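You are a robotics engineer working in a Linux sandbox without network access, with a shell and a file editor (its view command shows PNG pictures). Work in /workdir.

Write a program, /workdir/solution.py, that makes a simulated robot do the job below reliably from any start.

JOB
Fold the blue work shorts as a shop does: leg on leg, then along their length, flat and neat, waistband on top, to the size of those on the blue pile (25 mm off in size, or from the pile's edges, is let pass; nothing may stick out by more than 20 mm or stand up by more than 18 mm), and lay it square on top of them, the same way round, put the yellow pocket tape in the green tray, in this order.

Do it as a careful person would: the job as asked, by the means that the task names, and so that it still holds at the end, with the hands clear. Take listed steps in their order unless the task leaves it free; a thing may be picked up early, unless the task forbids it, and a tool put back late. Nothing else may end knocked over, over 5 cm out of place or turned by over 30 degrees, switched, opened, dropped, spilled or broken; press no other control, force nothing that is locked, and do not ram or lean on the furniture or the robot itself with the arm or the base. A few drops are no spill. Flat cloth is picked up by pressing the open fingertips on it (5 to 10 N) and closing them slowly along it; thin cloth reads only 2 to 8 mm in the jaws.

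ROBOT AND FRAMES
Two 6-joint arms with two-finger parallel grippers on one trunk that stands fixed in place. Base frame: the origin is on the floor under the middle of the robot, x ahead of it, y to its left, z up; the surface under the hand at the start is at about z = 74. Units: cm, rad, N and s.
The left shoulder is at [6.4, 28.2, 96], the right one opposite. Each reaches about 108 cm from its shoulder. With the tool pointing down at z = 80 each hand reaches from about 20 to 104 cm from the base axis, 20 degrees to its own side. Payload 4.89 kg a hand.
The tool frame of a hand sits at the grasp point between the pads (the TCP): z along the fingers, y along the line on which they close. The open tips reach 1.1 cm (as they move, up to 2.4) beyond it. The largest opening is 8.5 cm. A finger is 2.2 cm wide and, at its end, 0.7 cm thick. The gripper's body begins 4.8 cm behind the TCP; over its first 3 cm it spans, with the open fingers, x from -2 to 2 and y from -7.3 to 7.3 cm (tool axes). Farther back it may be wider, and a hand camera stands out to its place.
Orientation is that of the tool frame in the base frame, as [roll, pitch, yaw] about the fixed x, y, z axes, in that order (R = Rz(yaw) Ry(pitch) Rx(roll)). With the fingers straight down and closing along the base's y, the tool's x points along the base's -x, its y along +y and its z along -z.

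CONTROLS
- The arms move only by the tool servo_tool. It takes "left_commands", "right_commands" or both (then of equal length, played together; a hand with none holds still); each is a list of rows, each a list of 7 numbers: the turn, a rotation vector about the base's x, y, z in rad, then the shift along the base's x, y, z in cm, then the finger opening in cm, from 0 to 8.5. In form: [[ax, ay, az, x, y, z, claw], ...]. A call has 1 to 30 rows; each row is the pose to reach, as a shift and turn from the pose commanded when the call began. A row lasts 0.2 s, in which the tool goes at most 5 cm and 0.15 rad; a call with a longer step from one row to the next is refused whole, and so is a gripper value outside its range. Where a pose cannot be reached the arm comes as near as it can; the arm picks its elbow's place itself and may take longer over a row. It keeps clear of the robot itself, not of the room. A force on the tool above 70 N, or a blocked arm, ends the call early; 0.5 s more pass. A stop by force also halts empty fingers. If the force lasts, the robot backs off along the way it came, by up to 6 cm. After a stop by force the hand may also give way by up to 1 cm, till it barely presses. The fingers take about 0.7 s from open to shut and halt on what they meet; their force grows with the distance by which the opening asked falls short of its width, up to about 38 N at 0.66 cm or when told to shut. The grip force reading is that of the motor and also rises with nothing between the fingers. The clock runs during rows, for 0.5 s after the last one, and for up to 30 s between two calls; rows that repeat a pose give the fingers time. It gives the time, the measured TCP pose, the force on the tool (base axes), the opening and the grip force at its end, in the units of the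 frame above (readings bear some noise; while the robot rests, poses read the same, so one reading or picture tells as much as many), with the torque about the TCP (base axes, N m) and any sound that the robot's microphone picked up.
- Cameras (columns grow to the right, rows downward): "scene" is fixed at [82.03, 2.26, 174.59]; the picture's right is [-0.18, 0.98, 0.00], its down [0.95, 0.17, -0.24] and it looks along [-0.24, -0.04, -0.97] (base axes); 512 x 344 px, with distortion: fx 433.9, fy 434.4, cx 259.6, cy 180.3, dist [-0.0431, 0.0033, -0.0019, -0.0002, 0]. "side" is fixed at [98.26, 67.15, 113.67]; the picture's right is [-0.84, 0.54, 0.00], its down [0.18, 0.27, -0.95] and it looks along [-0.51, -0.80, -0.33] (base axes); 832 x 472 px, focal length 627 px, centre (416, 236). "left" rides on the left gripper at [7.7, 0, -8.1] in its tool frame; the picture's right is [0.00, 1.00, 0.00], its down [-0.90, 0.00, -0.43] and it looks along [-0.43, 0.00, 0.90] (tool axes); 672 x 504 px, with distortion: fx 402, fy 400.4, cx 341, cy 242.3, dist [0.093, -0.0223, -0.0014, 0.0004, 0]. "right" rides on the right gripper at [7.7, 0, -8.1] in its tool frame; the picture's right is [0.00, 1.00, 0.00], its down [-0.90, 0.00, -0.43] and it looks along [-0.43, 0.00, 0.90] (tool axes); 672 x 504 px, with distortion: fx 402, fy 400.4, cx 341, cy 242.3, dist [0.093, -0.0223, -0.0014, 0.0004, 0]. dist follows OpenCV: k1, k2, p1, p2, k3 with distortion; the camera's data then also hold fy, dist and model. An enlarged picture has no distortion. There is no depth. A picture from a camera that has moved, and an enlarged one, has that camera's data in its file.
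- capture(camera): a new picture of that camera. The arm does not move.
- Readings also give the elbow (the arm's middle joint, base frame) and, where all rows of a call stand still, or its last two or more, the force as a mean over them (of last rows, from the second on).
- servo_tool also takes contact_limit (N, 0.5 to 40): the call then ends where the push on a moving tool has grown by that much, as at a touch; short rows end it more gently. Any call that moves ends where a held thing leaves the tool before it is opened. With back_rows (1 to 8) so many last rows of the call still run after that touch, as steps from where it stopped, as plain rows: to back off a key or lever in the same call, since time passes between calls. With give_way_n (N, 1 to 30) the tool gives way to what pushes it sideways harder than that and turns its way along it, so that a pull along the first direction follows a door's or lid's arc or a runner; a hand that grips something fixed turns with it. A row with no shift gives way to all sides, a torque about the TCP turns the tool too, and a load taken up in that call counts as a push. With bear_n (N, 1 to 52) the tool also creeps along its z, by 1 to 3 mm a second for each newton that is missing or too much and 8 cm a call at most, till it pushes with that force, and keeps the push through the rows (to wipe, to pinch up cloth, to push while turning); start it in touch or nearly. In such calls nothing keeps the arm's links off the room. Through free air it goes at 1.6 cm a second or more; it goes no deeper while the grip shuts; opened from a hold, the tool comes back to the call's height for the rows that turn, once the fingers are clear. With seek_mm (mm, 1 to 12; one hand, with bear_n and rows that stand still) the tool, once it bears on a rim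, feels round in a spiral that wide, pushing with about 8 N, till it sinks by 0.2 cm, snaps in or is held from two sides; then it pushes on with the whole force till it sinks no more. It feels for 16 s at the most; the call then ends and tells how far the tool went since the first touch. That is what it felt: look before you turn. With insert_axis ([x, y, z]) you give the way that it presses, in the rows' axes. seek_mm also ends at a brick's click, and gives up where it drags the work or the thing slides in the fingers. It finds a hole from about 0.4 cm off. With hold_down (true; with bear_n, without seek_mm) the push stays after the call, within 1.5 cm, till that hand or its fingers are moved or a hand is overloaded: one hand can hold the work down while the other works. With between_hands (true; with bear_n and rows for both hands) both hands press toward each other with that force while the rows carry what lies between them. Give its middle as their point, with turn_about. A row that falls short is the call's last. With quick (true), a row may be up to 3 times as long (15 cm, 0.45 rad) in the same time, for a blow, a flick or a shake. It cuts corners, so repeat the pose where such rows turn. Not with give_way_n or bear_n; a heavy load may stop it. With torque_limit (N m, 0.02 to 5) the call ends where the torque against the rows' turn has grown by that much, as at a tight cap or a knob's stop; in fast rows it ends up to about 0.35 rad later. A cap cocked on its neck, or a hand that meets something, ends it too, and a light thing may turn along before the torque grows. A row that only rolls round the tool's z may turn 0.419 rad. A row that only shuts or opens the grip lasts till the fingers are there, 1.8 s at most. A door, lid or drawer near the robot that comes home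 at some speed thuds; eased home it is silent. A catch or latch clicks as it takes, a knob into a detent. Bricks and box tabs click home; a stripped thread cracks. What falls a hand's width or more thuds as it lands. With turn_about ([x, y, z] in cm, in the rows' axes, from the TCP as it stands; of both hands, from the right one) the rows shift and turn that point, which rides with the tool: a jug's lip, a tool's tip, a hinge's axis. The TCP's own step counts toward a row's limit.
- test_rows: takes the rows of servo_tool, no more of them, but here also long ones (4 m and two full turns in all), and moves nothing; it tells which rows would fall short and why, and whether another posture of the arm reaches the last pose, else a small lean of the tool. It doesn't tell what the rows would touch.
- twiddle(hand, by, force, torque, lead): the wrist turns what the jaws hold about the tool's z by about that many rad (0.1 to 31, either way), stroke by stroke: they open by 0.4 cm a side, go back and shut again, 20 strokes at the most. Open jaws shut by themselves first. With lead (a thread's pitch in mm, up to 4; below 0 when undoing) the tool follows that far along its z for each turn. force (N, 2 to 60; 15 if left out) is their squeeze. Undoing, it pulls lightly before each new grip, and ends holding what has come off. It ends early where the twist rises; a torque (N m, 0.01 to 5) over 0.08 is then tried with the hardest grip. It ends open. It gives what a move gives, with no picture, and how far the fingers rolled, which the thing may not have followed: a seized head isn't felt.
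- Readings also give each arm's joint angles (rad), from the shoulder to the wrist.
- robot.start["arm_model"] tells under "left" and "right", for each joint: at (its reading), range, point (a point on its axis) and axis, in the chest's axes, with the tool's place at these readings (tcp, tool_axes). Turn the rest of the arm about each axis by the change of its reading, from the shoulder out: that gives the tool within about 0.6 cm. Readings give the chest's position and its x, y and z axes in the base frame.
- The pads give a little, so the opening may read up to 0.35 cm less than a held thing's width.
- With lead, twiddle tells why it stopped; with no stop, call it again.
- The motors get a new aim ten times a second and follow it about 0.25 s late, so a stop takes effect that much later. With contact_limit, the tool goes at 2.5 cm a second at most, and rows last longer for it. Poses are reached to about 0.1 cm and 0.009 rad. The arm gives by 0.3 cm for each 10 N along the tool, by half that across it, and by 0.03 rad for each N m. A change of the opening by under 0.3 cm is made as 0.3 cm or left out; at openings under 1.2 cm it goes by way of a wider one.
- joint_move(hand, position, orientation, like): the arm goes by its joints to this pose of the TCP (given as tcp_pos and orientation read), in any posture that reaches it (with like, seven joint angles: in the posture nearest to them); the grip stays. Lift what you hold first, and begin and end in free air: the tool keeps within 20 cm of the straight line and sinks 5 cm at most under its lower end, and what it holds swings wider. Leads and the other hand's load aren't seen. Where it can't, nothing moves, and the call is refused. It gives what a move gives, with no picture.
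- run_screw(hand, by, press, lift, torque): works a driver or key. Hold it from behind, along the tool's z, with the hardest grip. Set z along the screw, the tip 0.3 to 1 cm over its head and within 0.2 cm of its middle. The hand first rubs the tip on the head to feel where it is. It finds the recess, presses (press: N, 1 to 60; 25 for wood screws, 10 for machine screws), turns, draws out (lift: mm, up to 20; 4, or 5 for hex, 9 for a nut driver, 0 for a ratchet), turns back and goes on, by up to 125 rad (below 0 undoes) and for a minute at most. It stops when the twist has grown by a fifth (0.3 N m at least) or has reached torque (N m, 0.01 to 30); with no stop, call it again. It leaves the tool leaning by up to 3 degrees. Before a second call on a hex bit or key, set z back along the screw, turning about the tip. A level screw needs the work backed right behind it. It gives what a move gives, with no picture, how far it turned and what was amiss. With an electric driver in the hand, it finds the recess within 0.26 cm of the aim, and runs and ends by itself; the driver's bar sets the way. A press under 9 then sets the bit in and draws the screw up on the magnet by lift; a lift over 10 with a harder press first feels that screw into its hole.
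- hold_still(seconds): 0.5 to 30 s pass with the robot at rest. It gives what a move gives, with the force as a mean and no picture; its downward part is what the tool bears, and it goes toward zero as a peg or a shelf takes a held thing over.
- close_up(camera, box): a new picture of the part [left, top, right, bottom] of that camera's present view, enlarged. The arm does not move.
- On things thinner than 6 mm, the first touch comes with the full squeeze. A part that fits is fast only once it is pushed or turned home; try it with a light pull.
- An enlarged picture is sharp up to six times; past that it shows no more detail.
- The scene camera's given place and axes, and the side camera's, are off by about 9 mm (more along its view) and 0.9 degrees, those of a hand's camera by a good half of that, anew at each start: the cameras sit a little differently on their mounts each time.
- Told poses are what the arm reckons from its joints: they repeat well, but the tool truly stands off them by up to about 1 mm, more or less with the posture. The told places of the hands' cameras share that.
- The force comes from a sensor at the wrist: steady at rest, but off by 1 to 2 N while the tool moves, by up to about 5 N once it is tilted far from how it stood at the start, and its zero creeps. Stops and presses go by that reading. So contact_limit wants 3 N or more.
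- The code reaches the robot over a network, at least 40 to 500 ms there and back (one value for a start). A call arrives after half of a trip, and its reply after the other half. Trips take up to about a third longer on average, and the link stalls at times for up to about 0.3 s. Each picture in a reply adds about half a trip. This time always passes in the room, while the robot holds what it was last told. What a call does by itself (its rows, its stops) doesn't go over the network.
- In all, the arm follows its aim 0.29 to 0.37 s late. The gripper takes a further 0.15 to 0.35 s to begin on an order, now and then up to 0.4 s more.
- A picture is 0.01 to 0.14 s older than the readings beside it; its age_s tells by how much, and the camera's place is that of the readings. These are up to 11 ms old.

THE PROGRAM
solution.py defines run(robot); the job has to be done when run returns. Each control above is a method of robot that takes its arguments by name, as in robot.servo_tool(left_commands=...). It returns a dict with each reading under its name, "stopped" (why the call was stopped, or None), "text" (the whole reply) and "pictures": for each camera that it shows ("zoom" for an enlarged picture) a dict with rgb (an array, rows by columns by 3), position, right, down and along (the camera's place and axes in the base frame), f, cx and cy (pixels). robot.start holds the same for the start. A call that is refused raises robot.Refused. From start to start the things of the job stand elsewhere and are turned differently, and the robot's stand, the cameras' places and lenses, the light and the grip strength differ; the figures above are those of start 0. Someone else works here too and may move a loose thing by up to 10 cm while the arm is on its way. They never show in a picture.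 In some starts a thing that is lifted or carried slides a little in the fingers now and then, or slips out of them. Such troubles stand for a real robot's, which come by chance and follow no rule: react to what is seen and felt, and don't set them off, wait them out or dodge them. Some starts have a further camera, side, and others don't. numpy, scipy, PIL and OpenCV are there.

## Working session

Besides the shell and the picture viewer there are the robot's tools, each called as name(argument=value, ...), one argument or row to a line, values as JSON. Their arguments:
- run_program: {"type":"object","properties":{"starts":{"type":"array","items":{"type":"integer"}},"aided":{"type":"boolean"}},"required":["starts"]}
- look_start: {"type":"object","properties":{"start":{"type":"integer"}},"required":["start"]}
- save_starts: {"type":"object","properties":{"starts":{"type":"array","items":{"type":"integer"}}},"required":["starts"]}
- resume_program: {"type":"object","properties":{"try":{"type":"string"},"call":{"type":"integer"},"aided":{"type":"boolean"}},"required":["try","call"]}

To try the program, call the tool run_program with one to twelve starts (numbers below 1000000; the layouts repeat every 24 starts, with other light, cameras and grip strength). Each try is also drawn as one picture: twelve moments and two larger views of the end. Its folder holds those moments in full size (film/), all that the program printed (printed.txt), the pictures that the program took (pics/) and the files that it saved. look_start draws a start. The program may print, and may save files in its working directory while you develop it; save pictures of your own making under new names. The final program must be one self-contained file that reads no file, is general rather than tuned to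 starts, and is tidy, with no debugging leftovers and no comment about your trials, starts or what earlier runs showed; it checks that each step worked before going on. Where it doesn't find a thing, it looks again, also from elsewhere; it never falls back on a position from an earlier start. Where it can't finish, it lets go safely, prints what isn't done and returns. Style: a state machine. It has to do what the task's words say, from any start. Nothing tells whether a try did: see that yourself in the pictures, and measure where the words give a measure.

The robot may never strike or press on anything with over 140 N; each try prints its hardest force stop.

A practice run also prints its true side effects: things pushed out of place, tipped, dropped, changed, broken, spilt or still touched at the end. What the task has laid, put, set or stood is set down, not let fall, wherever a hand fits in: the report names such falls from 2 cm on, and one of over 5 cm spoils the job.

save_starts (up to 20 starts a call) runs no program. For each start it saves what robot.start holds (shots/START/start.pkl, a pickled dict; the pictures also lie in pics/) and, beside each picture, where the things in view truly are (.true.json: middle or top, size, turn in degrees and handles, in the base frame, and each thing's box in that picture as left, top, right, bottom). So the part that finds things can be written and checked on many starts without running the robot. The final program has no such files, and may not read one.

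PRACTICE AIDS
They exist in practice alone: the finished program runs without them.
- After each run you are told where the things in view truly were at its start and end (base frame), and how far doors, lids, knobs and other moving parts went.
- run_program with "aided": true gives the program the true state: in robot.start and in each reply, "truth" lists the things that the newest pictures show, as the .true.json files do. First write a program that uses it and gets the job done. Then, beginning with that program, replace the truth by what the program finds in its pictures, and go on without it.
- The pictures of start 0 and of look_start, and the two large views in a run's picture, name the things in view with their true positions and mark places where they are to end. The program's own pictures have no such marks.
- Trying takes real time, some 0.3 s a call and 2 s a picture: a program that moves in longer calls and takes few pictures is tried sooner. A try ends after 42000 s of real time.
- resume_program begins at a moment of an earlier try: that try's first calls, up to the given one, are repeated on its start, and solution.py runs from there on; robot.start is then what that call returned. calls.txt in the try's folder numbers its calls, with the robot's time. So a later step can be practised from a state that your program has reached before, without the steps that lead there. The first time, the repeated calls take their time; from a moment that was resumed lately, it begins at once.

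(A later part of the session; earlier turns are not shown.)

```bash
cd /workdir/dev; sed -n 1,470p job.py
```

```text
# ---------------------------------------------------------------- the table

class Scene:
    """What is known of the table and of the things on it, and where there is room."""

    def __init__(self, arm):
        self.arm = arm
        self.table = self.pile = self.tray = self.tape = None

    def take_stock(self, pics):
        """Tells whether the pictures show all the things."""
        self.pile = find_pile(pics, self.table)
        self.tray = first(find_tray(pic, self.table) for pic in pics[::-1])
        self.tape = first(find_tape(pic, self.table) for pic in pics[::-1])
        return all((self.pile, self.tray, self.tape))

    def pile_mask(self):
        return Grid.fill(self.pile.place(PILE_OUTLINE))

    def tray_mask(self):
        return Grid.fill(self.tray.place(TRAY_OUTLINE))

    def shorts(self, pics):
        views = [TopView(pic, TABLE_Z + 0.7, self.table.mask) for pic in pics]
        inside = self.table.clearance(Grid.XY)
        cloth = Grid.morph(cloth_in(views) & (inside > 0.5) & ~Grid.morph(self.pile_mask(), cv2.MORPH_DILATE, 2.0), cv2.MORPH_CLOSE, 0.5)
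        parts = Grid.blobs(np.where(inside < 2.5, Grid.morph(cloth, cv2.MORPH_OPEN, 1.25), Grid.morph(cloth, cv2.MORPH_OPEN, 0.5)), 100.0)
        return Shorts(views, parts[0]) if parts else None

    def loose_mask(self):
        return self.tray_mask() | (np.linalg.norm(Grid.XY - self.tape.origin, axis=2) < 3.5)

    def from_things(self, xy):
        """How far a point lies from the pile, the tray and the tape."""
        return float(Grid.outside(self.pile_mask() | self.loose_mask())(xy))

    def room_to_pinch(self, xy):
        return self.table.clearance(xy) > 2.0 and self.from_things(xy) > 4.5

    def tape_is_parked(self):
        return (self.tray.origin - self.tape.origin) @ self.table.across > 0.0

    def parking_place(self, shorts, hand):
        """Free table within reach of that hand and of the right one, as far to the pile's side as can be."""
        places = Grid.XY[::2, ::2].reshape(-1, 2)
        free = (self.table.clearance(places) > 6.0) & (Grid.outside(self.pile_mask() | self.tray_mask())(places) > 7.0)
        free &= shorts.outside(places) > 8.0
        for arm in (self.arm[hand], self.arm["right"]):
            free &= np.abs(np.linalg.norm(places - arm.base[:2], axis=1) - 60.0) < 29.0
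        return places[free][np.argmin(places[free] @ (self.table.across + 0.5 * self.table.inward))] if free.any() else None

    def tape_yaw(self, liked):
        """The heading nearest to the liked one at which the open fingers stay clear of the tray and the pile."""
        outside, xy = Grid.outside(self.pile_mask() | self.tray_mask()), self.tape.origin
        yaws = [liked] if outside(xy) < 0.0 else liked + np.array([0.0, 30.0, -30.0, 60.0, -60.0, 90.0])
        return max(yaws, key=lambda yaw: min(*outside(xy + np.outer((-4.7, 4.7), left_of(direction(yaw)))), 3.0))

    def best_frame(self, yaws, lies, sweeps, reaches, liking, overhang=-2.0):
        """The frame in which cloth lies on free table, sweeps over no thing and is within the hands' reach."""
        origins = Grid.XY[::8, ::8].reshape(-1, 2)
        origins = origins[(self.table.clearance(origins) > -overhang) & (origins[:, 0] < 106.0)]
        pile, loose = Grid.morph(self.pile_mask(), cv2.MORPH_DILATE, 2.5), Grid.morph(self.loose_mask(), cv2.MORPH_DILATE, 7.0)
        off_table, fragile = self.table.clearance(Grid.XY) < 1.0, np.where(loose, 2.0, 0.1 * pile)
        best = (np.inf,)
        for yaw in yaws:
            frame = Frame((0.0, 0.0), yaw)
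            cost = liking(origins, yaw) + 400.0 * Grid.read(fragile, origins[:, None] + frame.place(sweeps)).mean(1)
            for points, weight in lies:
                places = origins[:, None] + frame.place(points)
                cost += weight * Grid.read(off_table, places).mean(1) + 3.0 * max(weight, 40.0) * Grid.read(pile | loose, places).mean(1)
            for hand, point, limit, weight in reaches:
                over = np.linalg.norm(origins + frame.place(point) - self.arm[hand].base[:2], axis=1) - limit
                cost += weight * (np.maximum(over, 0.0) + 0.08 * np.maximum(over + 10.0, 0.0))
            best = min(best, (cost.min(), yaw, *origins[np.argmin(cost)]))
        return Frame(best[2:], best[1])

    def place_to_spread(self, even=False, by_hems=False):
        """At the middle of the edge that the hands hold, with the cloth ahead of it.

        Shorts that hang evenly are laid with their seam within reach; only when held by the hems may they overhang for that.
        """
        shape = patch((0.0, 44.0), (-1.0, 1.0), 9)
        shape[:, 1] *= np.interp(shape[:, 0], (0.0, 16.0, 44.0), (29.0, 28.0, 19.0))
        shape[:, 1] -= 0.0 if even else np.interp(shape[:, 0], (0.0, 16.0, 44.0), (0.0, 5.0, 3.0))
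        held = shape[:, 0] < 6.0
        reaches = [(h, (0.0, -27.0 * SIDE[h]), 95.0, 3.0) for h in HANDS]
        far_hand = "left" if self.table.yaw > -20.0 else "right"
        reaches += [(OTHER[far_hand], (19.0, 0.0), 92.0, 4.0), (far_hand, (43.0, 0.0), 96.0, 4.0)] if even else []

        def liking(origins, yaw):
            hanging = np.maximum(2.0 - self.table.clearance(origins), 0.0)
            return 0.2 * abs(yaw - self.table.yaw) + 0.05 * np.abs(origins[:, 1]) + 0.3 * np.maximum(44.0 - origins[:, 0], 0.0) + 0.6 * hanging

        return self.best_frame(self.table.yaw + np.arange(-15.0, 31.0, 5.0), [(shape[~held], 150.0), (shape[held], 16.0 if by_hems else 150.0)],
                               shape, reaches, liking, 6.0 if by_hems else -2.0)

    def place_to_double(self, waist_hand, droop):
        """At the waist's end of the fold, with the waist's hand on its own side of the other."""
        shape, side, trailing = along_outline(HALF_SHORTS, 3.0), SIDE[waist_hand], direction(90.0 + droop)
        hem = shape[:, 0] < -36.0

        def liking(origins, yaw):
            setting_out = origins + Frame((0.0, 0.0), yaw).place((-26.0, 2.0) + 50.0 * trailing)
            cramped = np.maximum(80.0 - origins[:, 0], 0.0) + 4.0 * np.maximum(origins[:, 1] - 0.45 * origins[:, 0], 0.0)
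            return 0.4 * abs(side * yaw - 5.0) + 0.15 * cramped + 1.5 * np.maximum(37.0 - setting_out[:, 0], 0.0)

        return self.best_frame(side * np.arange(0.0, 56.0, 5.0), [(patch((-32.0, -22.0), (0.0, 29.0), 6), 300.0), (shape[~hem], 100.0), (shape[hem], 35.0)],
                               np.vstack([shape + trail * trailing for trail in (0.0, 10.0, 20.0)]),
                               [(waist_hand, (0.0, 0.0), 100.0, 3.0), (OTHER[waist_hand], (-24.0, 2.0), 97.0, 3.0), ("right", (-27.0, 25.0), 94.0, 3.0)], liking)


# ---------------------------------------------------------------- handling

Pinch = namedtuple("Pinch", "cost yaw pose")


class Hands:
    """The handling steps that the job is made of."""

    CLEAR_Z = TABLE_Z + 14.0
    NEAREST = 34.0
    LEAST_GAP = -3.0

    def __init__(self, body):
        self.body, self.arm = body, body.arm
        self.twist = {h: -90.0 for h in HANDS}
        self.misses = 0

    @staticmethod
    def aside(hand):
        return Pose(np.array([44.0, 46.0 * SIDE[hand], 116.0]), DOWN, WIDE)

    def above(self, hand, pose, height):
        """The pose raised, and drawn in or out as far as the reach asks."""
        return pose._replace(pos=self.arm[hand].within(pose.pos + height * UP, pose.rot))

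    def travel(self, goals, move=None):
        """Free hands go to the goals clear of the table; an idle hand makes way."""
        move = move or self.body.move()
        for idle in set(HANDS) - set(goals) - set(self.holding()):
            if self.body.gap({**goals, idle: move.end(idle)}) < 8.0:
                goals = {**goals, idle: self.aside(idle)}
        ends = {h: move.end(h) for h in HANDS}
        low = [h for h in goals if ends[h].pos[2] < self.CLEAR_Z - 2.0]
        if self.body.gap(ends) < 2.0:
            for hand in sorted(low, key=lambda h: -SIDE[h] * ends[h].pos[1]):
                parted = ends[hand]._replace(pos=ends[hand].pos + (0.0, 7.0 * SIDE[hand], 0.0))
                move.to({hand: self.above(hand, parted, self.CLEAR_Z - parted.pos[2])}, step=6.0)
        elif low:
            move.to({h: self.above(h, ends[h], self.CLEAR_Z - ends[h].pos[2]) for h in low}, step=6.0)
        wound = {h: Pose(None, turn(move.end(h).rot[:, 2], -self.arm[h].roll(move.end(h))) @ move.end(h).rot) for h, goal in goals.items()
                 if abs(self.arm[h].roll(goal) - self.arm[h].roll(move.end(h))) > 140.0}
        return (move.to(wound, step=12.0) if wound else move).to(goals, step=10.0)

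    def look(self, goals):
        """Pictures from the goals, or from as near to them as the arms come in two goes."""
        for _ in range(2):
            if not self.travel(goals).wait(goals, 1).play():
                break
        return [self.body.capture(hand) for hand in goals]

    def look_at(self, places, distance):
        """Pictures of a place for each hand, taken together where the arms leave each other room."""
        goals = {h: self.body.viewpoint(h, xy, distance) for h, xy in places.items()}
        if len(goals) == 2 and self.body.gap(goals) < 0.0:
            return [self.look({h: goal})[0] for h, goal in goals.items()]
        return self.look(goals)

    def look_over(self, centre, distance):
        return self.look({h: self.body.viewpoint(h, centre + (0.0, 15.0 * SIDE[h]), distance, 0.0) for h in HANDS})

    # -- the tape

    def tape_pose(self, hand, xy, yaw, z):
        """Fingers round the tape, closing across the heading yaw."""
        arm, pos = self.arm[hand], at(xy, z)
        yaw = arm.azimuth(pos) + wrap(yaw - arm.azimuth(pos), 180.0)
        rots = (tool(yaw, tilt, arm.azimuth(pos)) for tilt in sorted(range(-20, 31, 5), key=abs))
        return first(Pose(pos, rot) for rot in rots if arm.reaches(pos, rot) and arm.reaches(at(xy, TAPE_GRIP_Z - 1.0), rot))

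    def take_tape(self, hand, xy, yaw):
        pose = self.tape_pose(hand, xy, yaw, TAPE_GRIP_Z)
        if not pose:
            raise Trouble("the tape is out of reach")
        move = self.travel({hand: self.above(hand, pose, 9.0)._replace(grip=WIDE), OTHER[hand]: self.aside(OTHER[hand])})
        move.to({hand: self.above(hand, pose, 4.5)}, step=3.0).run()
        self.body.move().to({hand: pose}, step=1.0).run(contact_limit=8.0)
        self.body.move().to({hand: Pose(grip=3.8)}).run()
        self.check_tape(hand)

    def has_tape(self, hand):
        return self.body.aim[hand].grip == 3.8 and self.body.opening(hand) > 4.3

    def check_tape(self, hand):
        if not self.has_tape(hand):
            raise Trouble("the tape is not in the fingers")

    def carry_tape(self, hand, corners_of_way, yaw, things):
        """Carries the tape just over the table, rising only over the things in its way, given as (mask, height)."""
        way = [self.body.pos(hand)[:2], *corners_of_way]
        route = np.vstack([line_between(p, q, 4.0)[1:] for p, q in zip(way, way[1:])])
        heights = np.max([np.clip(10.0 - Grid.outside(mask)(np.vstack([way[:1], route])), 1.4, height) for mask, height in things], axis=0)
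        move = self.body.move().shift([hand], heights[0] * UP, step=3.0)
        for xy, height in zip(route, heights[1:]):
            pose = self.tape_pose(hand, xy, yaw, TAPE_GRIP_Z + height)
            if not pose:
                raise Trouble("the tape's way is out of reach")
            move.to({hand: pose}, step=6.0)
        return move

    def set_tape_down(self, hand):
        """Lowers the tape till it touches, then opens."""
        for _ in range(3):
            self.body.move().to({hand: Pose(at(self.body.pos(hand), TAPE_GRIP_Z - 0.1))}, step=0.6).play(contact_limit=4.0)
            if self.body.pos(hand)[2] < TAPE_GRIP_Z + 0.6:
                break
        self.body.move().shift([hand], 0.1 * UP, grip=self.body.opening(hand) + 1.4).wait([hand], 3).shift([hand], 6.0 * UP, step=3.0).run()

    # -- pinching cloth

    def pinch_options(self, hand, xy, yaw, slack=0, height=0.0, opening=4.5, leans=(0,)):
        """Open fingertips on the cloth at xy, closing across the heading yaw or nearly so."""
        arm, options = self.arm[hand], []
        azimuth, reach = arm.azimuth(xy), finger_reach(opening)
        for change, least in product(range(-slack, slack + 1, 15), leans):
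            turned = azimuth + wrap(yaw + change - azimuth, 180.0)
            for tilt in range(least, 46, 5):
                sin, cos = np.sin(np.radians(tilt)), np.cos(np.radians(tilt))
                pose = Pose(at(xy - (reach - 1.0) * sin * direction(turned), TABLE_Z + height + 0.6 + reach * cos + 0.9 * abs(sin)),
                            tool(turned, tilt), opening)
                if arm.reaches(pose.pos, pose.rot):
                    options.append(Pinch(abs(tilt) + 0.4 * abs(change), turned, pose))
                    break
        return sorted(options, key=lambda option: option.cost)

    def pinch_pair(self, places, **manner):
        """The most upright pinches at two places and headings that leave room between the arms, with their cost."""
        options = [self.pinch_options(h, *places[h], **manner)[:7] for h in HANDS]
        rated = [(self.body.gap({"left": left.pose, "right": right.pose}), left, right) for left, right in product(*options)]
        return min(((left.cost + right.cost + 8.0 * max(-gap, 0.0), {"left": left, "right": right})
                    for gap, left, right in rated if gap > self.LEAST_GAP), key=lambda r: r[0], default=(np.inf, None))

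    def note_twist(self, pinches):
        """Notes how the pinching hands stand to the line between both hands."""
        left, right = (pinches[h].pose.tip if h in pinches else self.tips()[h] for h in HANDS)
        self.twist.update({h: pinch.yaw - heading(left - right) for h, pinch in pinches.items()})

    def pinch(self, pinches, ease=0.0, rows=6, force=7.0):
        """Pinches the cloth up; if a hand misses, the pinching hands let go again."""
        poses = {h: pinch.pose for h, pinch in pinches.items()}
        self.note_twist(pinches)
        self.misses += 1
        move = self.travel({h: self.above(h, pose, 11.0) for h, pose in poses.items()})
        move.to({h: self.above(h, pose, 2.5) for h, pose in poses.items()}, step=4.3).to(poses, rows=2).run()
        self.body.move().wait(poses, 3).wait(poses, rows, grip=0.0).wait(poses, 4).run(bear_n=force)
        middle = np.mean([pose.pos for pose in poses.values()], axis=0)
        self.body.move().to({h: self.above(h, pose._replace(pos=pose.pos + ease * unit(middle - pose.pos), grip=0.0), 4.0)
                             for h, pose in poses.items()}, step=2.0).run()
        if not set(poses) <= set(self.holding()):
            self.let_go(self.body.move().to({h: Pose(pose.pos + 0.5 * UP) for h, pose in poses.items()}), poses)
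            raise Trouble("a pinch missed the cloth")
        self.misses = 0

    def holding(self):
        return [h for h in HANDS if self.body.aim[h].grip == 0.0 and self.body.opening(h) > 0.09]

    def check_holds(self, hands=HANDS):
        if not set(hands) <= set(self.holding()):
            raise Trouble("the cloth slipped out")

    def let_go(self, move, hands, opening=3.0):
        """Opens, and draws the fingers back along themselves."""
        move.wait(hands, 2, grip=opening).wait(hands, 3)
        move.to({h: Pose(move.end(h).pos - 2.5 * move.end(h).rot[:, 2]) for h in hands}, step=2.5)
        drawn = {h: Pose(move.end(h).pos + 2.0 * (UP - move.end(h).rot[:, 2]), move.end(h).rot) for h in hands}
        both = len(drawn) == 2 and self.as_turned({h: pose.tip for h, pose in drawn.items()}, {h: pose.rot for h, pose in drawn.items()})
        move.to(both or {h: self.arm[h].leaning(pose.tip, pose.rot) or pose for h, pose in drawn.items()}).play()

    # -- carrying cloth

    def tips(self):
        return {h: Pose(self.body.pos(h), self.body.rot(h)).tip for h in HANDS}

    def span(self):
        return dist(*self.tips().values())

    def held_at(self, hand, tip, yaw, lean=np.eye(3)):
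        """The pose of a hand that holds cloth, turned with it as far as the wrist allows."""
        azimuth = self.arm[hand].azimuth(tip)
        return self.arm[hand].leaning(tip, lean @ tool(azimuth + np.clip(wrap(yaw - azimuth), -145.0, 145.0)))

    def held_near(self, hand, xy, height, yaw):
        """The goal of one hand that holds cloth at that height over xy, or as near to it as the arm reaches."""
        nearer = (mix(xy, self.arm[hand].base[:2], share) for share in np.arange(0.0, 0.5, 0.03))
        pose = first(self.held_at(hand, at(place, TABLE_Z + height), yaw) for place in nearer)
        if not pose:
            raise Trouble("the arm cannot hold the cloth there")
        return {hand: pose}

    def parted(self, poses_for):
        """The poses for the least angle by which the hands lean apart to leave room between the arms, or None if out of reach."""
        options = []
        for poses in map(poses_for, range(0, 31, 6)):
            if not all(poses.values()):
                break
            options.append((self.body.gap(poses), poses))
            if options[-1][0] > -1.5:
                break
        return max(options, key=lambda option: option[0], default=(0.0, None))[1]

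    def pair(self, tips, roll=0.0):
        """Both hands with their fingertips there and rolled ahead round the line between them."""
        line = unit(tips["left"] - tips["right"])
        slope = np.degrees(np.arcsin(line[2]))
        return self.parted(lambda apart: {h: self.held_at(h, tips[h], heading(line) + self.twist[h],
                                                          turn(-line, roll) @ turn(np.cross(line, UP), slope - SIDE[h] * apart)) for h in HANDS})

    def as_turned(self, tips, rots):
        """Both hands with their fingertips there and turned so, as nearly as reach and room allow."""
        axis = np.cross(tips["left"] - tips["right"], UP)
        return self.parted(lambda apart: {h: self.arm[h].leaning(tips[h], turn(axis, -SIDE[h] * apart) @ rots[h]) for h in HANDS})

    def abreast(self, frame, ahead, span, height, roll=0.0):
        return self.pair({h: at(frame.place((ahead, -SIDE[h] * span / 2)), TABLE_Z + height) for h in HANDS}, roll)

    def carry(self, goals, lift, step):
        """Lifts both hands and takes them to the goals with an easy start and stop, keeping the cloth between them taut."""
        if not goals:
            raise Trouble("the arms cannot hold the cloth there")
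        move, starts = self.body.move(), dict(self.body.aim)
        spins = {h: Rotation.from_matrix(goals[h].rot @ starts[h].rot.T).as_rotvec() for h in HANDS}
        middles = [(p["left"].tip + p["right"].tip) / 2 for p in (starts, goals)]
        lines = [p["left"].tip - p["right"].tip for p in (starts, goals)]
        rows = max(max((dist(starts[h].tip, goals[h].tip) + lift) / step, np.linalg.norm(spins[h]) / (0.035 * step)) for h in HANDS)
        for s in np.linspace(0.0, 1.0, int(1.5 * rows) + 3)[1:-1]:
            s = s * s * (3 - 2 * s)
            middle = (1 - s) ** 2 * middles[0] + 2 * s * (1 - s) * (middles[0] + lift * UP) + s ** 2 * middles[1]
            half = unit(mix(*lines, s ** 2)) * mix(*np.linalg.norm(lines, axis=1), s) / 2
            poses = self.as_turned({h: middle + SIDE[h] * half for h in HANDS},
                                   {h: Rotation.from_rotvec(s ** 2 * spins[h]).as_matrix() @ starts[h].rot for h in HANDS})
            if poses:
                move.to(poses, step=12.0)
        return move.to(goals, step=12.0)

    def upend(self, upper, slope):
        """Raises one hand over the other, till the line between them has that slope and points away from the robot, and then both."""
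        tips, lower, span = self.tips(), OTHER[upper], self.span()
        start = heading(tips[upper] - tips[lower])

        def poses(height, advance, end):
            share = min((height - 4.0) / 16.0, 1.0)
            angle, way = np.radians(slope * share), at(direction(mix(start, end, share)), 0.0)
            low = at(tips[lower], TABLE_Z + height) + advance * span * (1.0 - np.cos(angle)) * way
            return self.pair({lower: low, upper: low + span * (np.cos(angle) * way + np.sin(angle) * UP)})

        paths = ([poses(height, advance, end) for height in (*np.linspace(6.0, 20.0, 9), 24.5, 29.0, 33.0)]
                 for end, advance in product(SIDE[upper] * np.array([5.0, 25.0, 45.0]), (0.6, 0.3, 0.0, -0.3)))
        return self.follow(self.body.move(), first(path for path in paths if all(path) and min(map(self.body.gap, path)) > self.LEAST_GAP))

    def tighten(self, most):
        """Draws the hands apart till the cloth is taut; returns the span."""
        self.check_holds()
        tips = self.tips()
        half = unit(tips["left"] - tips["right"]) * max(most - self.span(), 1.0) / 2
        self.body.move().to({h: Pose(self.body.pos(h) + SIDE[h] * half) for h in HANDS}, step=1.0).play(contact_limit=4.0)
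        self.check_holds()
        return self.span()

    def drape(self, ends, drag, depth, run, roll=0.0):
        """Poses that lay hanging cloth down by drawing it along the heading drag till the fingertips are at ends.

        The hands go well ahead just as the hem touches down, so that it trails and does not tuck under.
        """
        way = at(direction(drag), 0.0)
        drop = {h: depth + ends[h] @ way - min(end @ way for end in ends.values()) for h in HANDS}
        sunk = np.array([-4.0, 0.0, 8.0, max(drop.values())])
        behind = np.array([run - depth - 4.0, run - depth, min(run - depth, 4.0), 0.0])
        gone = np.r_[0.0, np.cumsum(np.hypot(np.diff(sunk), np.diff(sunk - behind)))]
        stages = np.r_[0.0, np.linspace(gone[1], gone[-1], int(gone[-1] / 4.6) + 1)]
        path = []
        for down, lag in zip(np.interp(stages, gone, sunk), np.interp(stages, gone, behind)):
            rise = {h: max(drop[h] - down, 0.0) for h in HANDS}
            path.append(self.pair({h: ends[h] + (rise[h] + 1.5) * UP - (rise[h] + lag) * way for h in HANDS},
                                  roll * max(3.0 * down / sunk[-1] - 2.0, 0.0)))
        return path + [self.pair(ends, roll)]

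    def longest_drape(self, ends, drag, depth, longest, roll=0.0):
        """The drape with the longest run that the arms can make."""
        for run, share in product(np.arange(longest, depth / 2, -3.0), (1.0, 0.5, 0.0)):
            path = self.drape(ends, drag, depth, run, share * roll)
            if all(path) and all(p.tip[0] > self.NEAREST for p in path[0].values()) and min(map(self.body.gap, path[::-2])) > self.LEAST_GAP:
                return path
        return None

    def follow(self, move, path, step=7.0):
        if not (path and all(path)):
            raise Trouble("the arms cannot lay the cloth there")
        for poses in path:
            move.to(poses, step=step)
        return move


# ---------------------------------------------------------------- the job

class State(Enum):
    SURVEY = auto()
    CALIBRATE = auto()
    PARK_TAPE = auto()
    INSPECT = auto()
    LIFT_HEAP = auto()
    TAKE_TAIL = auto()
    FREE_A_HAND = auto()
    REGRIP = auto()
    SPREAD = auto()
    LEG_ON_LEG = auto()
    LAY_DOUBLED = auto()
    CHECK_LEGS = auto()
    FOLD = auto()
    FLING = auto()
    STACK = auto()
    SMOOTH = auto()
    CHECK_STACK = auto()
    UNSTACK = auto()
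    STOW_TAPE = auto()
    CHECK_TAPE = auto()
    DONE = auto()
    GIVE_UP = auto()


Lay = namedtuple("Lay", "frame ends")
Lay.__doc__ = "How the hands last laid the shorts down: the frame points from the two ends they held to the free end."


class Job:
    """The state machine: each state is the method of its name and returns the next state."""

    MOST_VISITS = 20
    MOST_TROUBLES = 6
    MOST_STACKINGS = 2
    LOOKOUTS = ((46.0, 27.0, 128.0, 0.0, -12.0), (58.0, 27.0, 134.0, 0.0, 18.0), (50.0, 48.0, 130.0, 25.0, 10.0), (72.0, 20.0, 130.0, 0.0, 25.0))
    SHORT_TAIL, LONG_TAIL = 51.0, 66.0
    HEM_SPAN = 58.0
    SHAKE_OUT = ((-28.5, 50.5), (-19.0, 50.5), (-9.5, 50.5), (0.0, 50.5), (-5.0, 43.5), (-10.0, 32.5), (-15.0, 21.5))
    UPENDED = 58.0
    LEANS = (-20, -10, 0, 10, 20, 30, 40)
    DROOP = 36.0
    SEAM_SHIFT = 0.3
    SEAM_OPENING = 7.0
    SEAM_FORCE = 7.0
    FOLD_AT = 26.8
    INSET = 2.5
    PATS = ((2.5, 23.5), (16.5, 25.0), (22.0, 15.5), (25.0, 15.5), (25.0, 10.0), (25.0, 4.5), (2.5, 5.0))
    SWINGS = (((-1.0, 30.0), (-6.0, 30.0), (-13.0, 30.0), (-6.0, 31.0), (0.0, 29.0), (0.0, 19.0), (0.0, 9.0)),
              ((-1.5, 31.0), (-8.0, 31.0), (-17.0, 31.5), (-7.5, 33.0), (0.0, 31.0), (0.0, 20.0), (0.0, 8.0)),
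              ((-1.5, 32.0), (-8.0, 32.0), (-17.0, 33.0), (-7.5, 34.0), (0.0, 27.0), (0.0, 15.0), (0.0, 8.0)))

    def __init__(self, robot):
        self.body = Body(robot)
        self.hands = Hands(self.body)
        self.scene = Scene(self.body.arm)
        self.visits = Counter()
        self.undone = ["fold the shorts and lay them on the pile", "put the tape in the tray"]
        self.overview = []
        self.troubles = self.regrips = self.swings = self.skew = 0
        self.by_hems, self.tail = False, self.SHORT_TAIL
        self.where = self.shorts = self.lay = self.seam = self.waist_hand = self.drape = self.doubled = self.handle = self.pile_edge = None

    def run(self):
```

```bash
cd /workdir/dev; sed -n 471,1000p job.py; cat x1.py
```

```text
        state = State.SURVEY
        while state not in (State.DONE, State.GIVE_UP):
            self.visits[state] += 1
            try:
                state = self.step(state) if self.visits[state] <= self.MOST_VISITS else State.GIVE_UP
                self.troubles = 0
            except (Trouble, self.body.robot.Refused) as trouble:
                print(f"{state.name}: {trouble}")
                self.troubles += 1
                state = self.after_trouble(state)
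        if state is State.GIVE_UP:
            self.put_down()
        for task in self.undone:
            print("Not done:", task)

    def step(self, state):
        return getattr(self, state.name.lower())()

    def after_trouble(self, state):
        held = self.hands.holding()
        if self.troubles > self.MOST_TROUBLES:
            return State.GIVE_UP
        if len(held) == 2:
            if self.troubles > 2:
                return State.FREE_A_HAND
            return state if state in (State.LAY_DOUBLED, State.FLING, State.STACK) else State.SPREAD
        if held:
            return State.TAKE_TAIL
        if state in (State.CALIBRATE, State.SMOOTH) and self.troubles > 1:
            return State(state.value + 1)
        if state in (State.SURVEY, State.CALIBRATE, State.PARK_TAPE, State.SMOOTH, State.CHECK_STACK, State.UNSTACK, State.STOW_TAPE, State.CHECK_TAPE):
            return state
        return State.CHECK_LEGS if state in (State.CHECK_LEGS, State.FOLD) else State.INSPECT

    def free_a_hand(self):
        """Where the two hands cannot go on together, the one nearer to the robot lets go."""
        tips = self.hands.tips()
        hand = min(HANDS, key=lambda h: tips[h][0])
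        self.body.move().wait([hand], 5, grip=4.0).run()
        self.body.move().shift([hand], np.array([-8.0, 8.0 * SIDE[hand], 4.0]), step=2.0).play()
        return State.TAKE_TAIL

    def put_down(self):
        """Sets down whatever the hands hold and raises them."""
        try:
            self.drop_tape()
            held = self.hands.holding()
            if held:
                self.body.move().to({h: Pose(at(self.body.pos(h), TABLE_Z + 8.0)) for h in held}, step=2.0).play(contact_limit=6.0)
                self.hands.let_go(self.body.move(), held)
            self.hands.travel({h: Pose(np.array([46.0, 30.0 * SIDE[h], 115.0]), DOWN, WIDE) for h in HANDS}).play()
        except (Trouble, self.body.robot.Refused) as trouble:
            print("While letting go:", trouble)

    # -- finding the things

    def survey(self):
        pics, self.body.mounting = [], {}
        for x, y, z, yaw, tilt in self.LOOKOUTS:
            pics += self.hands.look({h: Pose(np.array([x, SIDE[h] * y, z]), tool(SIDE[h] * yaw, tilt), WIDE) for h in HANDS})
            if len(pics) > 2:
                self.scene.table = Table([TopView(pic) for pic in pics])
                self.shorts = self.scene.take_stock(pics) and self.scene.shorts(pics)
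                if self.shorts:
                    self.overview, self.where = pics, self.shorts.middle
                    return State.CALIBRATE
        raise Trouble("not all the things are in view")

    def calibrate(self):
        """Each hand's camera sights one thing from several sides, which tells how it sits on its mount."""
        scene = self.scene
        things = sorted([(scene.tape, find_tape, TAPE_LABEL_Z), (scene.tray, find_tray, TRAY_MIDDLE_Z)], key=lambda t: -t[0].origin[1])
        marks, pics = dict(zip(HANDS, things)), []
        for distance, swing in ((50.0, -55.0), (32.0, 55.0)):
            goals = {h: self.body.viewpoint(h, mark.origin, distance, self.body.arm[h].azimuth(mark.origin) + SIDE[h] * swing)
                     for h, (mark, _, _) in marks.items()}
            pics += self.hands.look(goals) if self.body.gap(goals) > 0.0 else [self.hands.look({h: goals[h]})[0] for h in HANDS]
        pics, errors = self.overview + pics, {}
        for hand, (_, find, z) in marks.items():
            seen = [(pic, find(pic, scene.table)) for pic in pics if pic["camera"] == hand]
            if seen[-1][1] and seen[-2][1]:
                error, miss = mounting_error([(pic, at(mark.origin, z)) for pic, mark in seen if mark])
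                errors.update({hand: error} if miss < 0.5 else {})
        if len(errors) < 2 and self.visits[State.CALIBRATE] < 3:
            return State.SURVEY
        self.body.mounting = errors
        pics = [remounted(pic, errors.get(pic["camera"], np.zeros(6))) for pic in pics]
        scene.table = Table([TopView(pic) for pic in pics[:len(self.overview)]])
        return State.PARK_TAPE if scene.take_stock(pics) else State.SURVEY

    def see_tape(self, hand):
        """Looks for the tape from close by, then from farther off, then all over the table."""
        table = self.scene.table
        for place, distance in ((self.scene.tape.origin, 34.0), (self.scene.tape.origin, 60.0),
                                (table.middle + 25.0 * table.across, 70.0), (table.middle - 25.0 * table.across, 70.0)):
            pic, = self.hands.look_at({hand: place}, distance)
            tape = find_tape(pic, table)
            if tape:
                self.scene.tape, self.scene.tray = tape, find_tray(pic, table) or self.scene.tray
                return tape.origin
        raise Trouble("the tape is not in view")

    def see_tray(self, hand):
        for distance in (36.0, 62.0):
            tray = find_tray(self.hands.look_at({hand: self.scene.tray.origin}, distance)[0], self.scene.table)
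            if tray:
                self.scene.tray = tray
                return tray
        raise Trouble("the tray is not in view")

    # -- the tape

    def hand_for(self, *places):
        """The hand for which none of the places is very near or very far."""
        return min(HANDS, key=lambda h: max(abs(dist(place, self.body.arm[h].base[:2]) - 58.0) for place in places))

    def drop_tape(self):
        for hand in filter(self.hands.has_tape, HANDS):
            self.hands.set_tape_down(hand)

    def park_tape(self):
        """Moves the tape out of the way of the shorts, to the far side of the tray; the left hand brings it to the right one."""
        scene = self.scene
        self.drop_tape()
        hand = "right" if dist(scene.tape.origin, self.body.arm["right"].base[:2]) < 90.0 else "left"
        place = scene.parking_place(self.shorts, hand)
        if place is None or scene.tape_is_parked() or dist(place, scene.tape.origin) < 4.0 or self.visits[State.PARK_TAPE] > 7:
            return State.INSPECT
        start = self.see_tape(hand)
        bend = mix(start + ((place - start) @ scene.table.inward) * scene.table.inward, place, 0.25)
        yaw = scene.tape_yaw(scene.table.yaw)
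        self.hands.take_tape(hand, start, yaw)
        way = [bend, place] if scene.table.clearance(bend) > 4.0 else [place]
        self.hands.carry_tape(hand, way, yaw, [(scene.pile_mask() | scene.tray_mask(), 4.4), (self.shorts.mask, 10.0)]).run()
        self.hands.check_tape(hand)
        self.hands.set_tape_down(hand)
        scene.tape = Frame(place, 0.0)
        return State.PARK_TAPE

    def stow_tape(self):
        scene = self.scene
        self.drop_tape()
        hand = self.hand_for(scene.tape.origin, scene.tray.origin)
        tray = self.see_tray(hand)
        self.hands.take_tape(hand, self.see_tape(hand), scene.tape_yaw(tray.yaw + 90.0))
        tray = scene.tray
        move = self.body.move().shift([hand], 4.2 * UP, step=2.5)
        goal = self.hands.tape_pose(hand, tray.origin, tray.yaw + 90.0, TAPE_GRIP_Z + 4.2)
        if not goal:
            raise Trouble("the tray is out of reach")
        move.to({hand: goal}, smooth=True).run()
        self.hands.check_tape(hand)
        self.hands.set_tape_down(hand)
        scene.tape = tray
        return State.CHECK_TAPE

    def check_tape(self):
        hand = self.hand_for(self.scene.tray.origin)
        along, across = np.abs(self.scene.tray.local(self.see_tape(hand)))
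        if along > 4.5 or across > 1.8:
            return State.STOW_TAPE
        self.undone.remove("put the tape in the tray")
        return State.DONE

    # -- opening the shorts out

    def inspect(self):
        """Looks at how the shorts lie and chooses the next step."""
        scene, table = self.scene, self.scene.table
        for distance in (60.0, 66.0, 72.0):
            pics = self.hands.look_over(self.where, distance)
            self.shorts = scene.shorts(pics)
            self.where = self.shorts.middle if self.shorts else table.middle + 15.0 * table.across
            if self.shorts and self.shorts.all_in_view(table):
                break
        if not self.shorts:
            return State.UNSTACK if self.visits[State.FLING] else State.SURVEY
        scene.tray = first(find_tray(pic, table) for pic in pics) or scene.tray
        tape = first(find_tape(pic, table) for pic in pics)
        if tape and dist(tape.origin, scene.tape.origin) > 4.0:
            scene.tape = tape
            return State.PARK_TAPE
        if not self.lay or self.shorts.area < 900.0:
            return State.LIFT_HEAP
        self.seam = seam, crotch = self.shorts.centre_seam(self.lay.frame)
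        widths, slack = self.shorts.widths(seam), min(0.15 * (self.visits[State.SPREAD] - 2), 0.8)
        if (abs(dist(seam.origin, crotch) - RISE) < 2.3 + slack and self.shorts.band(seam) > BAND - 0.7 - slack
                and -2.0 - 2.0 * slack < widths.min() and widths.max() < 4.5 + 2.0 * slack):
            return State.LEG_ON_LEG
        return State.REGRIP

    def next_try(self, options):
        """The best option, or after pinches that missed one of the next best."""
        return options[self.hands.misses % len(options)]

    def pinch(self, pinches, **manner):
        self.hands.pinch(pinches, **manner)
        self.lay = self.handle = None

    def lift_heap(self):
        """One hand lifts the shorts by the handle that an earlier step found, or else by a corner at their near side."""
        mask, inward = self.shorts.mask, self.scene.table.inward
        places = [(tip + 3.0 * way, way) for tip, way, angle in sorted(corners(mask, 5.0), key=lambda c: c[2] + 3.0 * c[0] @ inward)]
        places.append((Grid.XY.reshape(-1, 2)[np.argmax(Grid.depth(mask))], inward))
        if self.handle is not None:
            way = inward_at(mask, self.handle)
            places[:0] = [(self.handle + inset * way, way) for inset in (2.0, 4.0, 6.0)]
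        self.tail = self.LONG_TAIL if self.shorts.area > 900.0 else self.SHORT_TAIL
        options = [{hand: pinch} for xy, way in places if self.scene.room_to_pinch(xy) for hand in HANDS if hand == "left" or xy[1] < -20.0
                   for pinch in self.hands.pinch_options(hand, xy, heading(way), 45)[:1]]
        if not options:
            return State.UNSTACK
        self.pinch(self.next_try(options))
        return State.TAKE_TAIL

    def take_tail(self):
        """The holding hand trails the shorts across the table, and the other pinches a corner of their far end.

        The hand sinks slowly while the end touches down, so that the end does not tuck under.
        """
        hands, table, holder = self.hands, self.scene.table, first(self.hands.holding())
        if not holder:
            return State.INSPECT
        taker, side, frame = OTHER[holder], SIDE[holder], self.scene.place_to_spread()
        frame = frame.moved((0.0, side * max(dist(frame.place((16.0, 0.0)), self.body.arm[taker].base[:2]) - 88.0, 0.0)))
        self.where, self.by_hems, self.regrips = frame.place((16.0, 0.0)), False, 0
        farthest = first(across for across in np.arange(4.0 - 0.73 * self.tail, -33.0) if table.clearance(frame.place((16.0, across * side))) > 2.0) or -33.0

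        def hold(across, height):
            return hands.held_near(holder, frame.place((16.0, across * side)), height, frame.yaw)

        for across, height in ((farthest, 0.48 * self.tail), (-22.0, 13.0)):
            tip = hands.tips()[holder]
            clear = max(tip[2] - TABLE_Z, 33.6 if self.scene.from_things(tip[:2]) > 12.0 else 58.0)
            move = hands.travel({taker: hands.aside(taker)}) if hands.tips()[taker][1] * side > -35.0 else self.body.move()
            move.to(hands.held_near(holder, tip[:2], clear, frame.yaw), step=6.0).to(hold(22.0, min(self.tail + 10.0, 72.0)), step=6.0)
            move.to(hold(22.0, self.tail + 3.5), rows=3).to(hold(-5.0, self.tail - 5.0), step=7.5)
            move.to(hold(across + 7.0, height + 2.0), step=6.0).to(hold(across, height))
            hands.travel({taker: self.body.viewpoint(taker, frame.place((14.0, 4.0 * side)), 48.0)}, move).wait([taker], 1).run()
            hands.check_holds([holder])
            pinch = self.tail_pinch(taker, frame)
            if pinch and hands.misses < 4:
                hands.pinch({taker: pinch})
                hands.twist = {holder: -90.0, taker: pinch.yaw - frame.yaw - 90.0}
                return State.SPREAD
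        move = hands.travel({taker: hands.aside(taker)}).to(hold(-8.0, 40.0), step=6.0)
        hands.let_go(move.to(hold(-8.0, 2.0)), [holder])
        return State.INSPECT

    def tail_pinch(self, hand, frame):
        """A pinch at the near corner of the end that trails on the table, the farther inside the more have missed."""
        tail = self.scene.shorts([self.body.capture(hand)])
        if not tail:
            return None
        line = Grid.outline(tail.mask)
        end = line[np.argmax(frame.local(line) @ (-0.93, -0.37 * SIDE[hand]))]
        way = inward_at(tail.mask, end)
        places = filter(self.scene.room_to_pinch, (end + inset * way for inset in np.arange(2.5 + self.hands.misses, 9.0)))
        return first(pinch for xy in places for pinch in self.hands.pinch_options(hand, xy, heading(way), 45))

    def corner_pinches(self, tips, most_inset):
        """Pinches for both hands as near to two corners as room and reach allow, or None."""
        def place(hand, tip):
            way = inward_at(self.shorts.mask, tip)
            spots = filter(self.scene.room_to_pinch, (tip + inset * way for inset in np.arange(3.0 + self.hands.misses % 3, most_inset + 0.1)))
            return first((xy, heading(way)) for xy in spots if self.hands.pinch_options(hand, xy, heading(way), 45))

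        options = []
        for order in (tips, tips[::-1]):
            places, askew = {h: place(h, tip) for h, tip in zip(HANDS, order)}, abs(wrap(heading(order[0] - order[1]) - 90.0))
            if all(places.values()) and askew < 100.0:
                cost, pinches = self.hands.pinch_pair(places, slack=45)
                options.append((cost + askew, pinches))
        return min(options, key=lambda option: option[0], default=(0.0, None))[1]

    def regrip(self):
        """Takes the two corners that are most likely the outer ends of the hems."""
        shorts, (frame, ends), (_, crotch) = self.shorts, self.lay, self.seam
        outermost = [shorts.farthest(-SIDE[h] * frame.b) for h in HANDS]
        apex = shorts.farthest(frame.a)
        pairs = [[apex, corner] for corner in sorted(outermost, key=lambda corner: -dist(corner, apex))]
        self.by_hems = dist(*ends) > WAIST + 3.0 and shorts.notch(*ends) > 2.3
        if dist(*ends) < WAIST + 3.0:
            pairs.insert(0, shorts.two_corners(frame, 0.8))
        elif self.by_hems:
            pairs.insert(0, outermost)
        pinches = first(self.corner_pinches(pair, 10.0) for pair in pairs if dist(*pair) > 25.0)
        if not pinches or self.regrips >= 2:
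            self.handle = max(outermost, key=lambda corner: dist(corner, crotch)) if self.by_hems else apex
            return State.LIFT_HEAP
        self.pinch(pinches, ease=1.0)
        self.regrips, self.tail = self.regrips + 1, self.LONG_TAIL
        return State.SPREAD

    def spread(self):
        """Both hands open the shorts to their natural width, shake them out and draw them back onto the table."""
        hands, frame = self.hands, self.scene.place_to_spread(self.tail == self.LONG_TAIL, self.by_hems)
        (back, height), self.where = self.SHAKE_OUT[0], frame.place((19.0, 0.0))
        reach = first(ahead for ahead in np.arange(46.0, 20.0, -1.0) if hands.abreast(frame, ahead + 3.0, self.HEM_SPAN, height)) or 20.0
        hands.carry(hands.abreast(frame, reach + back, min(hands.span(), self.HEM_SPAN - 4.0), height, 25.0), 10.0, 8.0).run()
        span = hands.tighten(self.HEM_SPAN + 1.5) - 1.5
        stages = [(reach + ahead, level, 25.0) for ahead, level in self.SHAKE_OUT[1:]]
        stages += [*np.linspace(stages[-1], (3.0, 3.1, 0.0), 8)[1:], (1.5, 2.0, 0.0), (0.0, 1.2, 0.0)]
        hands.follow(self.body.move(), list(filter(None, (hands.abreast(frame, ahead, span, level, roll) for ahead, level, roll in stages))), 14.5).run()
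        hands.check_holds()
        overhang = max(1.0 - self.scene.table.clearance(frame.origin), 0.0)
        self.lay = Lay(frame, [tip[:2] + overhang * frame.a for tip in hands.tips().values()])
        hands.let_go(self.body.move(), HANDS, 4.0)
        return State.INSPECT

    # -- folding

    def leg_on_leg(self):
        """Lifted by both ends of the centre seam, the shorts hang leg on leg."""
        hands, (seam, notch) = self.hands, self.seam
        top, crotch = seam.place([(1.7 - max(self.shorts.band(seam), BAND), self.SEAM_SHIFT), (3.2 - dist(seam.origin, notch), self.SEAM_SHIFT)])
        yaw, span = heading(top - crotch), dist(top, crotch) + 0.3
        options = [(*hands.pinch_pair({h: (top, yaw + skew), OTHER[h]: (crotch, yaw - skew)}, opening=self.SEAM_OPENING, leans=self.LEANS), h, skew) for h in HANDS for skew in (0.0, -15.0, 15.0)]
        for _, pinches, waist_hand, _ in sorted((o for o in options if o[1]), key=lambda o: o[0] - 20.0 * SIDE[o[2]] + 2.0 * abs(o[3])):
            frame = self.scene.place_to_double(waist_hand, self.DROOP)
            ends = {waist_hand: at(frame.place((-2.3, 2.0)), TABLE_Z + 1.5), OTHER[waist_hand]: at(frame.place((-2.3 - span, 2.0)), TABLE_Z + 1.5)}
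            hands.note_twist(pinches)
            path = hands.longest_drape(ends, frame.yaw + 90.0 - self.DROOP, 33.5, 50.0, 45.0 * SIDE[waist_hand])
            if path:
                self.pinch(pinches, rows=10, force=self.SEAM_FORCE)
                self.doubled, self.where, self.drape, self.waist_hand = frame, frame.place((-23.0, 14.0)), path, waist_hand
                return State.LAY_DOUBLED
        return State.REGRIP

    def lay_doubled(self):
        """The shorts rise waist first, so that their legs fall free, and are then drawn out on their side."""
        hands = self.hands
        if hands.tips()[self.waist_hand][2] < TABLE_Z + 12.0:
            hands.upend(self.waist_hand, self.UPENDED).wait(HANDS, 3).run()
            hands.check_holds()
        hands.carry(self.drape[0], 8.0, 6.0).wait(HANDS, 3).run()
        hands.check_holds()
        hands.follow(self.body.move(), self.drape[1:]).run()
        hands.check_holds()
        hands.let_go(self.body.move(), HANDS, 2.6)
        return State.CHECK_LEGS

    def check_legs(self):
        scene = self.scene
        pics = self.hands.look_at({"left": self.where, "right": scene.pile.place(PILE_SIZE / 2)}, 54.0)
        scene.pile = find_pile(pics[1:], scene.table) or find_pile(pics, scene.table) or scene.pile
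        self.shorts = scene.shorts(pics[:1])
        if not self.shorts:
            return State.INSPECT
        self.doubled = self.shorts.doubled(self.doubled)
        shape = self.doubled.place(HALF_SHORTS)
        lacking, (beyond, where) = self.shorts.lacks(shape, scene.table), self.shorts.beyond(shape)
        if max(lacking, beyond) < 3.4 + 0.4 * self.visits[State.LAY_DOUBLED]:
            return State.FOLD
        self.handle = where if beyond > 2.5 else None
        return State.INSPECT

    def fold(self):
        """Lifted by both ends of the line across them, the doubled shorts hang folded along their length.

        Where the hems fall short of the pile's width, the line is skewed so that they swing out to it.
        """
        frame = self.doubled
        hip = 10.0 + self.shorts.edge(frame.place((-self.FOLD_AT, 10.0)), frame.b, 25.0)
        self.skew = np.clip((PILE_SIZE[1] + 0.9 - frame.local(self.shorts.farthest(frame.b))[1]) / 1.7, 0.0, 1.2)
        ends = frame.place([(0.3 * self.skew - self.FOLD_AT, self.INSET), (-0.7 * self.skew - self.FOLD_AT, hip - self.INSET)])
        _, pinches = self.hands.pinch_pair({h: (xy, frame.yaw + 90.0) for h, xy in zip(HANDS, ends)}, height=0.3, opening=6.0, leans=self.LEANS)
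        if not pinches:
            return State.INSPECT
        self.pinch(pinches, rows=10)
        self.pile_edge, self.swings = far_edge(self.body.capture("scene"), self.scene.pile, self.scene.table), 0
        return State.FLING

    def over_pile(self, ahead, height, span, roll=0.0, lead=0.0):
        """Both hands hold the fold that far over the pile, the right one ahead by lead."""
        pile, ahead, lead = self.scene.pile, ahead + 0.3 * self.skew, lead - self.skew
        places = (ahead, self.INSET), (ahead + lead, self.INSET + np.sqrt(span ** 2 - lead ** 2))
        tips = {h: at(pile.place(ab), PILE_TOP + height) for h, ab in zip(HANDS, places)}
        return first(self.hands.pair(tips, share * roll) for share in (1.0, 0.7, 0.4, 0.0))

    def swing(self, reach, span):
        """Poses that swing the hanging shorts back and then out, and bring the hands down that far over the pile."""
        starts = list(filter(None, (self.over_pile(2.5, 19.0, span, roll, 2.0) for roll in (30.0, 15.0, 0.0))))
        shifts = np.array([at((reach - 2.5 + ahead) * self.scene.pile.a, height - 19.0) for ahead, height in self.SWINGS[self.swings % len(self.SWINGS)]])
        paths = [first(self.body.arm[h].leaning_path(start[h].tip + shifts, start[h].rot, 0.8) for start in starts) for h in HANDS]
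        return [dict(zip(HANDS, poses)) for poses in zip(*paths)] if all(paths) else None

    def fling(self):
        """A short swing lays the waistband beyond the pile; a first pull back shows whether it lies stretched out."""
        hands, span, pile, table = self.hands, self.hands.span(), self.scene.pile, self.scene.table
        reach = first(ahead for ahead in np.arange(20.0, 5.0, -1.0) if (ahead <= 16.0 or table.clearance(pile.place((ahead + 19.0, 0.0))) > 0.0)
                      and self.swing(ahead, span))
        if not reach:
            raise Trouble("the pile is out of reach")
        swing, pause = self.swing(reach, span), min(reach - 3.0, 9.0)
        self.where = pile.place((13.0, -15.0))
        self.swings += 1
        hands.carry(swing[0], 30.0, 5.0).wait(HANDS, 5).run()
        hands.check_holds()
        hands.follow(self.body.move(), swing[1:], 14.9).run()
        drawn = [self.over_pile(mix(reach - 2.0, pause, s), mix(7.5, 3.5, s), span, mix(30.0, 42.0, s), mix(2.0, 0.7, s)) for s in np.linspace(0.0, 1.0, 4)]
        hands.follow(self.body.move(), list(filter(None, drawn)), 5.0).run()
        hands.check_holds()
        gains = far_edge(self.body.capture("scene"), pile, table) - self.pile_edge
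        tucked_under = np.sum(gains < min(3.3, reach - 9.0)) > 2
        return State.FLING if tucked_under and self.swings < 2 * len(self.SWINGS) else State.STACK

    def stack(self):
        """Draws the shorts back till they lie square on the pile."""
        hands, span = self.hands, self.hands.span()
        hands.follow(self.body.move(), [self.over_pile(4.0, 2.6, span, 47.0), self.over_pile(2.5, 2.3, span, 50.0), self.over_pile(2.5, 1.3, span, 50.0)], 3.0).run()
        hands.check_holds()
        hands.let_go(self.body.move(), HANDS, 2.6)
        return State.SMOOTH

    def smooth(self):
        """The right hand's open fingertips pat the corners and the waistband flat."""
        hands, pile = self.hands, self.scene.pile
        pats = [pat.pose for ab in self.PATS for pat in hands.pinch_options("right", pile.place(ab), pile.yaw, 30, PILE_TOP - TABLE_Z - 0.1, 3.5)[:1]]
        move = hands.travel({"left": hands.aside("left"), "right": hands.above("right", pats[0], 9.0)})
        for pat in pats:
            raised = {"right": hands.above("right", pat, 5.5)}
            move.to(raised, step=9.0).wait(raised, 1).to({"right": pat}, step=2.0).wait(raised, 2).to(raised, step=3.0)
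        move.run()
        return State.CHECK_STACK

    def check_stack(self):
        scene = self.scene
        pic, = self.hands.look_at({"right": scene.pile.place(PILE_SIZE / 2)}, 47.0 + 3.0 * (self.visits[State.CHECK_STACK] % 3))
        fault = stack_fault(pic, scene.pile, scene.table)
        if fault:
            print("CHECK_STACK:", fault)
            return State.UNSTACK if self.visits[State.STACK] < self.MOST_STACKINGS else State.STOW_TAPE
        self.undone.pop(0)
        return State.STOW_TAPE

    def unstack(self):
        """Takes badly laid shorts off the pile again."""
        pile = self.scene.pile
        self.pinch(self.next_try([{"right": pinch} for ab in ((24.0, 3.0), (12.0, 12.0), (5.0, 5.0), (5.0, 20.0), (15.0, 24.0))
                                  for pinch in self.hands.pinch_options("right", pile.place(ab), pile.yaw, 45, PILE_TOP - TABLE_Z + 0.6)[:1]]))
        return State.TAKE_TAIL


def run(robot):
    Job(robot).run()
R102 = ({'left': [-0.13, 0.21, -0.06, -0.06, 0.26, 0.02], 'right': [0.13, -0.03, 0.2, -0.16, 0.3, 0.16]}, ([42.1, -21.0], 11.42), ([30.5, -31.1], 90.0), [36.3, -49.3], ([53.6, -1.2], -0.5, [30.8, 54.5]))
class Dev(Logged):
    SEAM_OPENING = 7.0
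    SEAM_FORCE = 7.0
    FULL = True
    def run(s):
        restore(s, *R102); s.lay = Lay(Frame((39.0, 14.0), -0.5), [np.array([39.2, 42.3]), np.array([38.8, -14.4])])
        pics = [s.body.capture(h) for h in HANDS]; s.shorts = s.scene.shorts(pics); s.seam = s.shorts.centre_seam(s.lay.frame)
        s.step(State.LEG_ON_LEG); h = s.hands; s.tag('LAY_DOUBLED')
        def say(w):
            t = s.spy.shorts(); C = np.array(t['neck'])
            print(w, 'open', [s.body.opening(k) for k in HANDS], 'C from hand %.1f' % dist(C, s.body.pos(s.waist_hand)), 'W gap', [round(dist(C, t['own_corners'][k]), 1) for k in (2, 3)])
        say('lift'); s.snap('left'); h.upend(s.waist_hand, s.UPENDED).wait(HANDS, 3).run(); say('upend'); s.snap('side', 'scene')
        if s.FULL and dist(np.array(s.spy.shorts()['neck']), s.body.pos(s.waist_hand)) < 9:
            s.step(State.LAY_DOUBLED); s.step(State.CHECK_LEGS); print(s.own(s.doubled))
def run(robot): Dev(robot).run()
```

resume_program(
  try="018_start102",
  call=47,
  aided=true,
)

```text
start 102: the program ran to its end; ended at 130 s after 16 calls; force stops 0; side effects: none; picture: runs/019_start102/film.png
truly, at the start (base frame, cm): blue work shorts middle [46.7, 5.7, 76.6], its own corners (two of the hem, then the upper outer ends) [[48.0, 13.7, 74.1], [52.0, -3.4, 74.1], [46.0, 6.7, 76.1], [48.8, 8.2, 76.8]], the middle of its top edge [49.4, 13.5, 76.4], 21% lying open; yellow pocket tape middle [48.3, 32.2, 75.4], turned -77.0 degrees; green tray top [30.5, -31.0, 74.4], turned -90.0 degrees; folded blue work shorts middle [58.4, -33.8, 76.4], turned -78.0 degrees; folded blue work shorts middle [57.9, -33.3, 74.8], turned -81.0 degrees; green tray middle [30.5, -31.0, 75.2], turned -90.0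 degrees
truly, at the end (base frame, cm): blue work shorts middle [60.0, 19.9, 74.8], its own corners (two of the hem, then the upper outer ends) [[38.4, 2.8, 75.4], [38.5, 5.9, 78.2], [82.9, 16.8, 76.3], [83.2, 16.7, 74.4]], the middle of its top edge [82.2, 33.9, 74.3], 46% lying open; yellow pocket tape middle [36.3, -49.3, 75.4], turned -80.0 degrees; green tray top [30.5, -31.0, 74.4], turned -90.0 degrees; folded blue work shorts middle [58.4, -33.8, 76.4], turned -78.0 degrees; folded blue work shorts middle [57.9, -33.3, 74.8], turned -81.0 degrees
lift open [0.84, 0.48] C from hand 4.1 W gap [15.2, 14.6]
upend open [0.84, 0.48] C from hand 4.1 W gap [16.7, 17.5]
C [0.8, 0.3, 74.3] W [0.3, 17.4, 76.3] [0.6, 17.5, 74.4] H [-45.1, 28.1, 75.4] [-44.8, 25.0, 78.2] top 80.2 box [[-43.9, 5.0], [-45.1, 28.1], [0.5, 18.2], [0.9, -0.3]]
```

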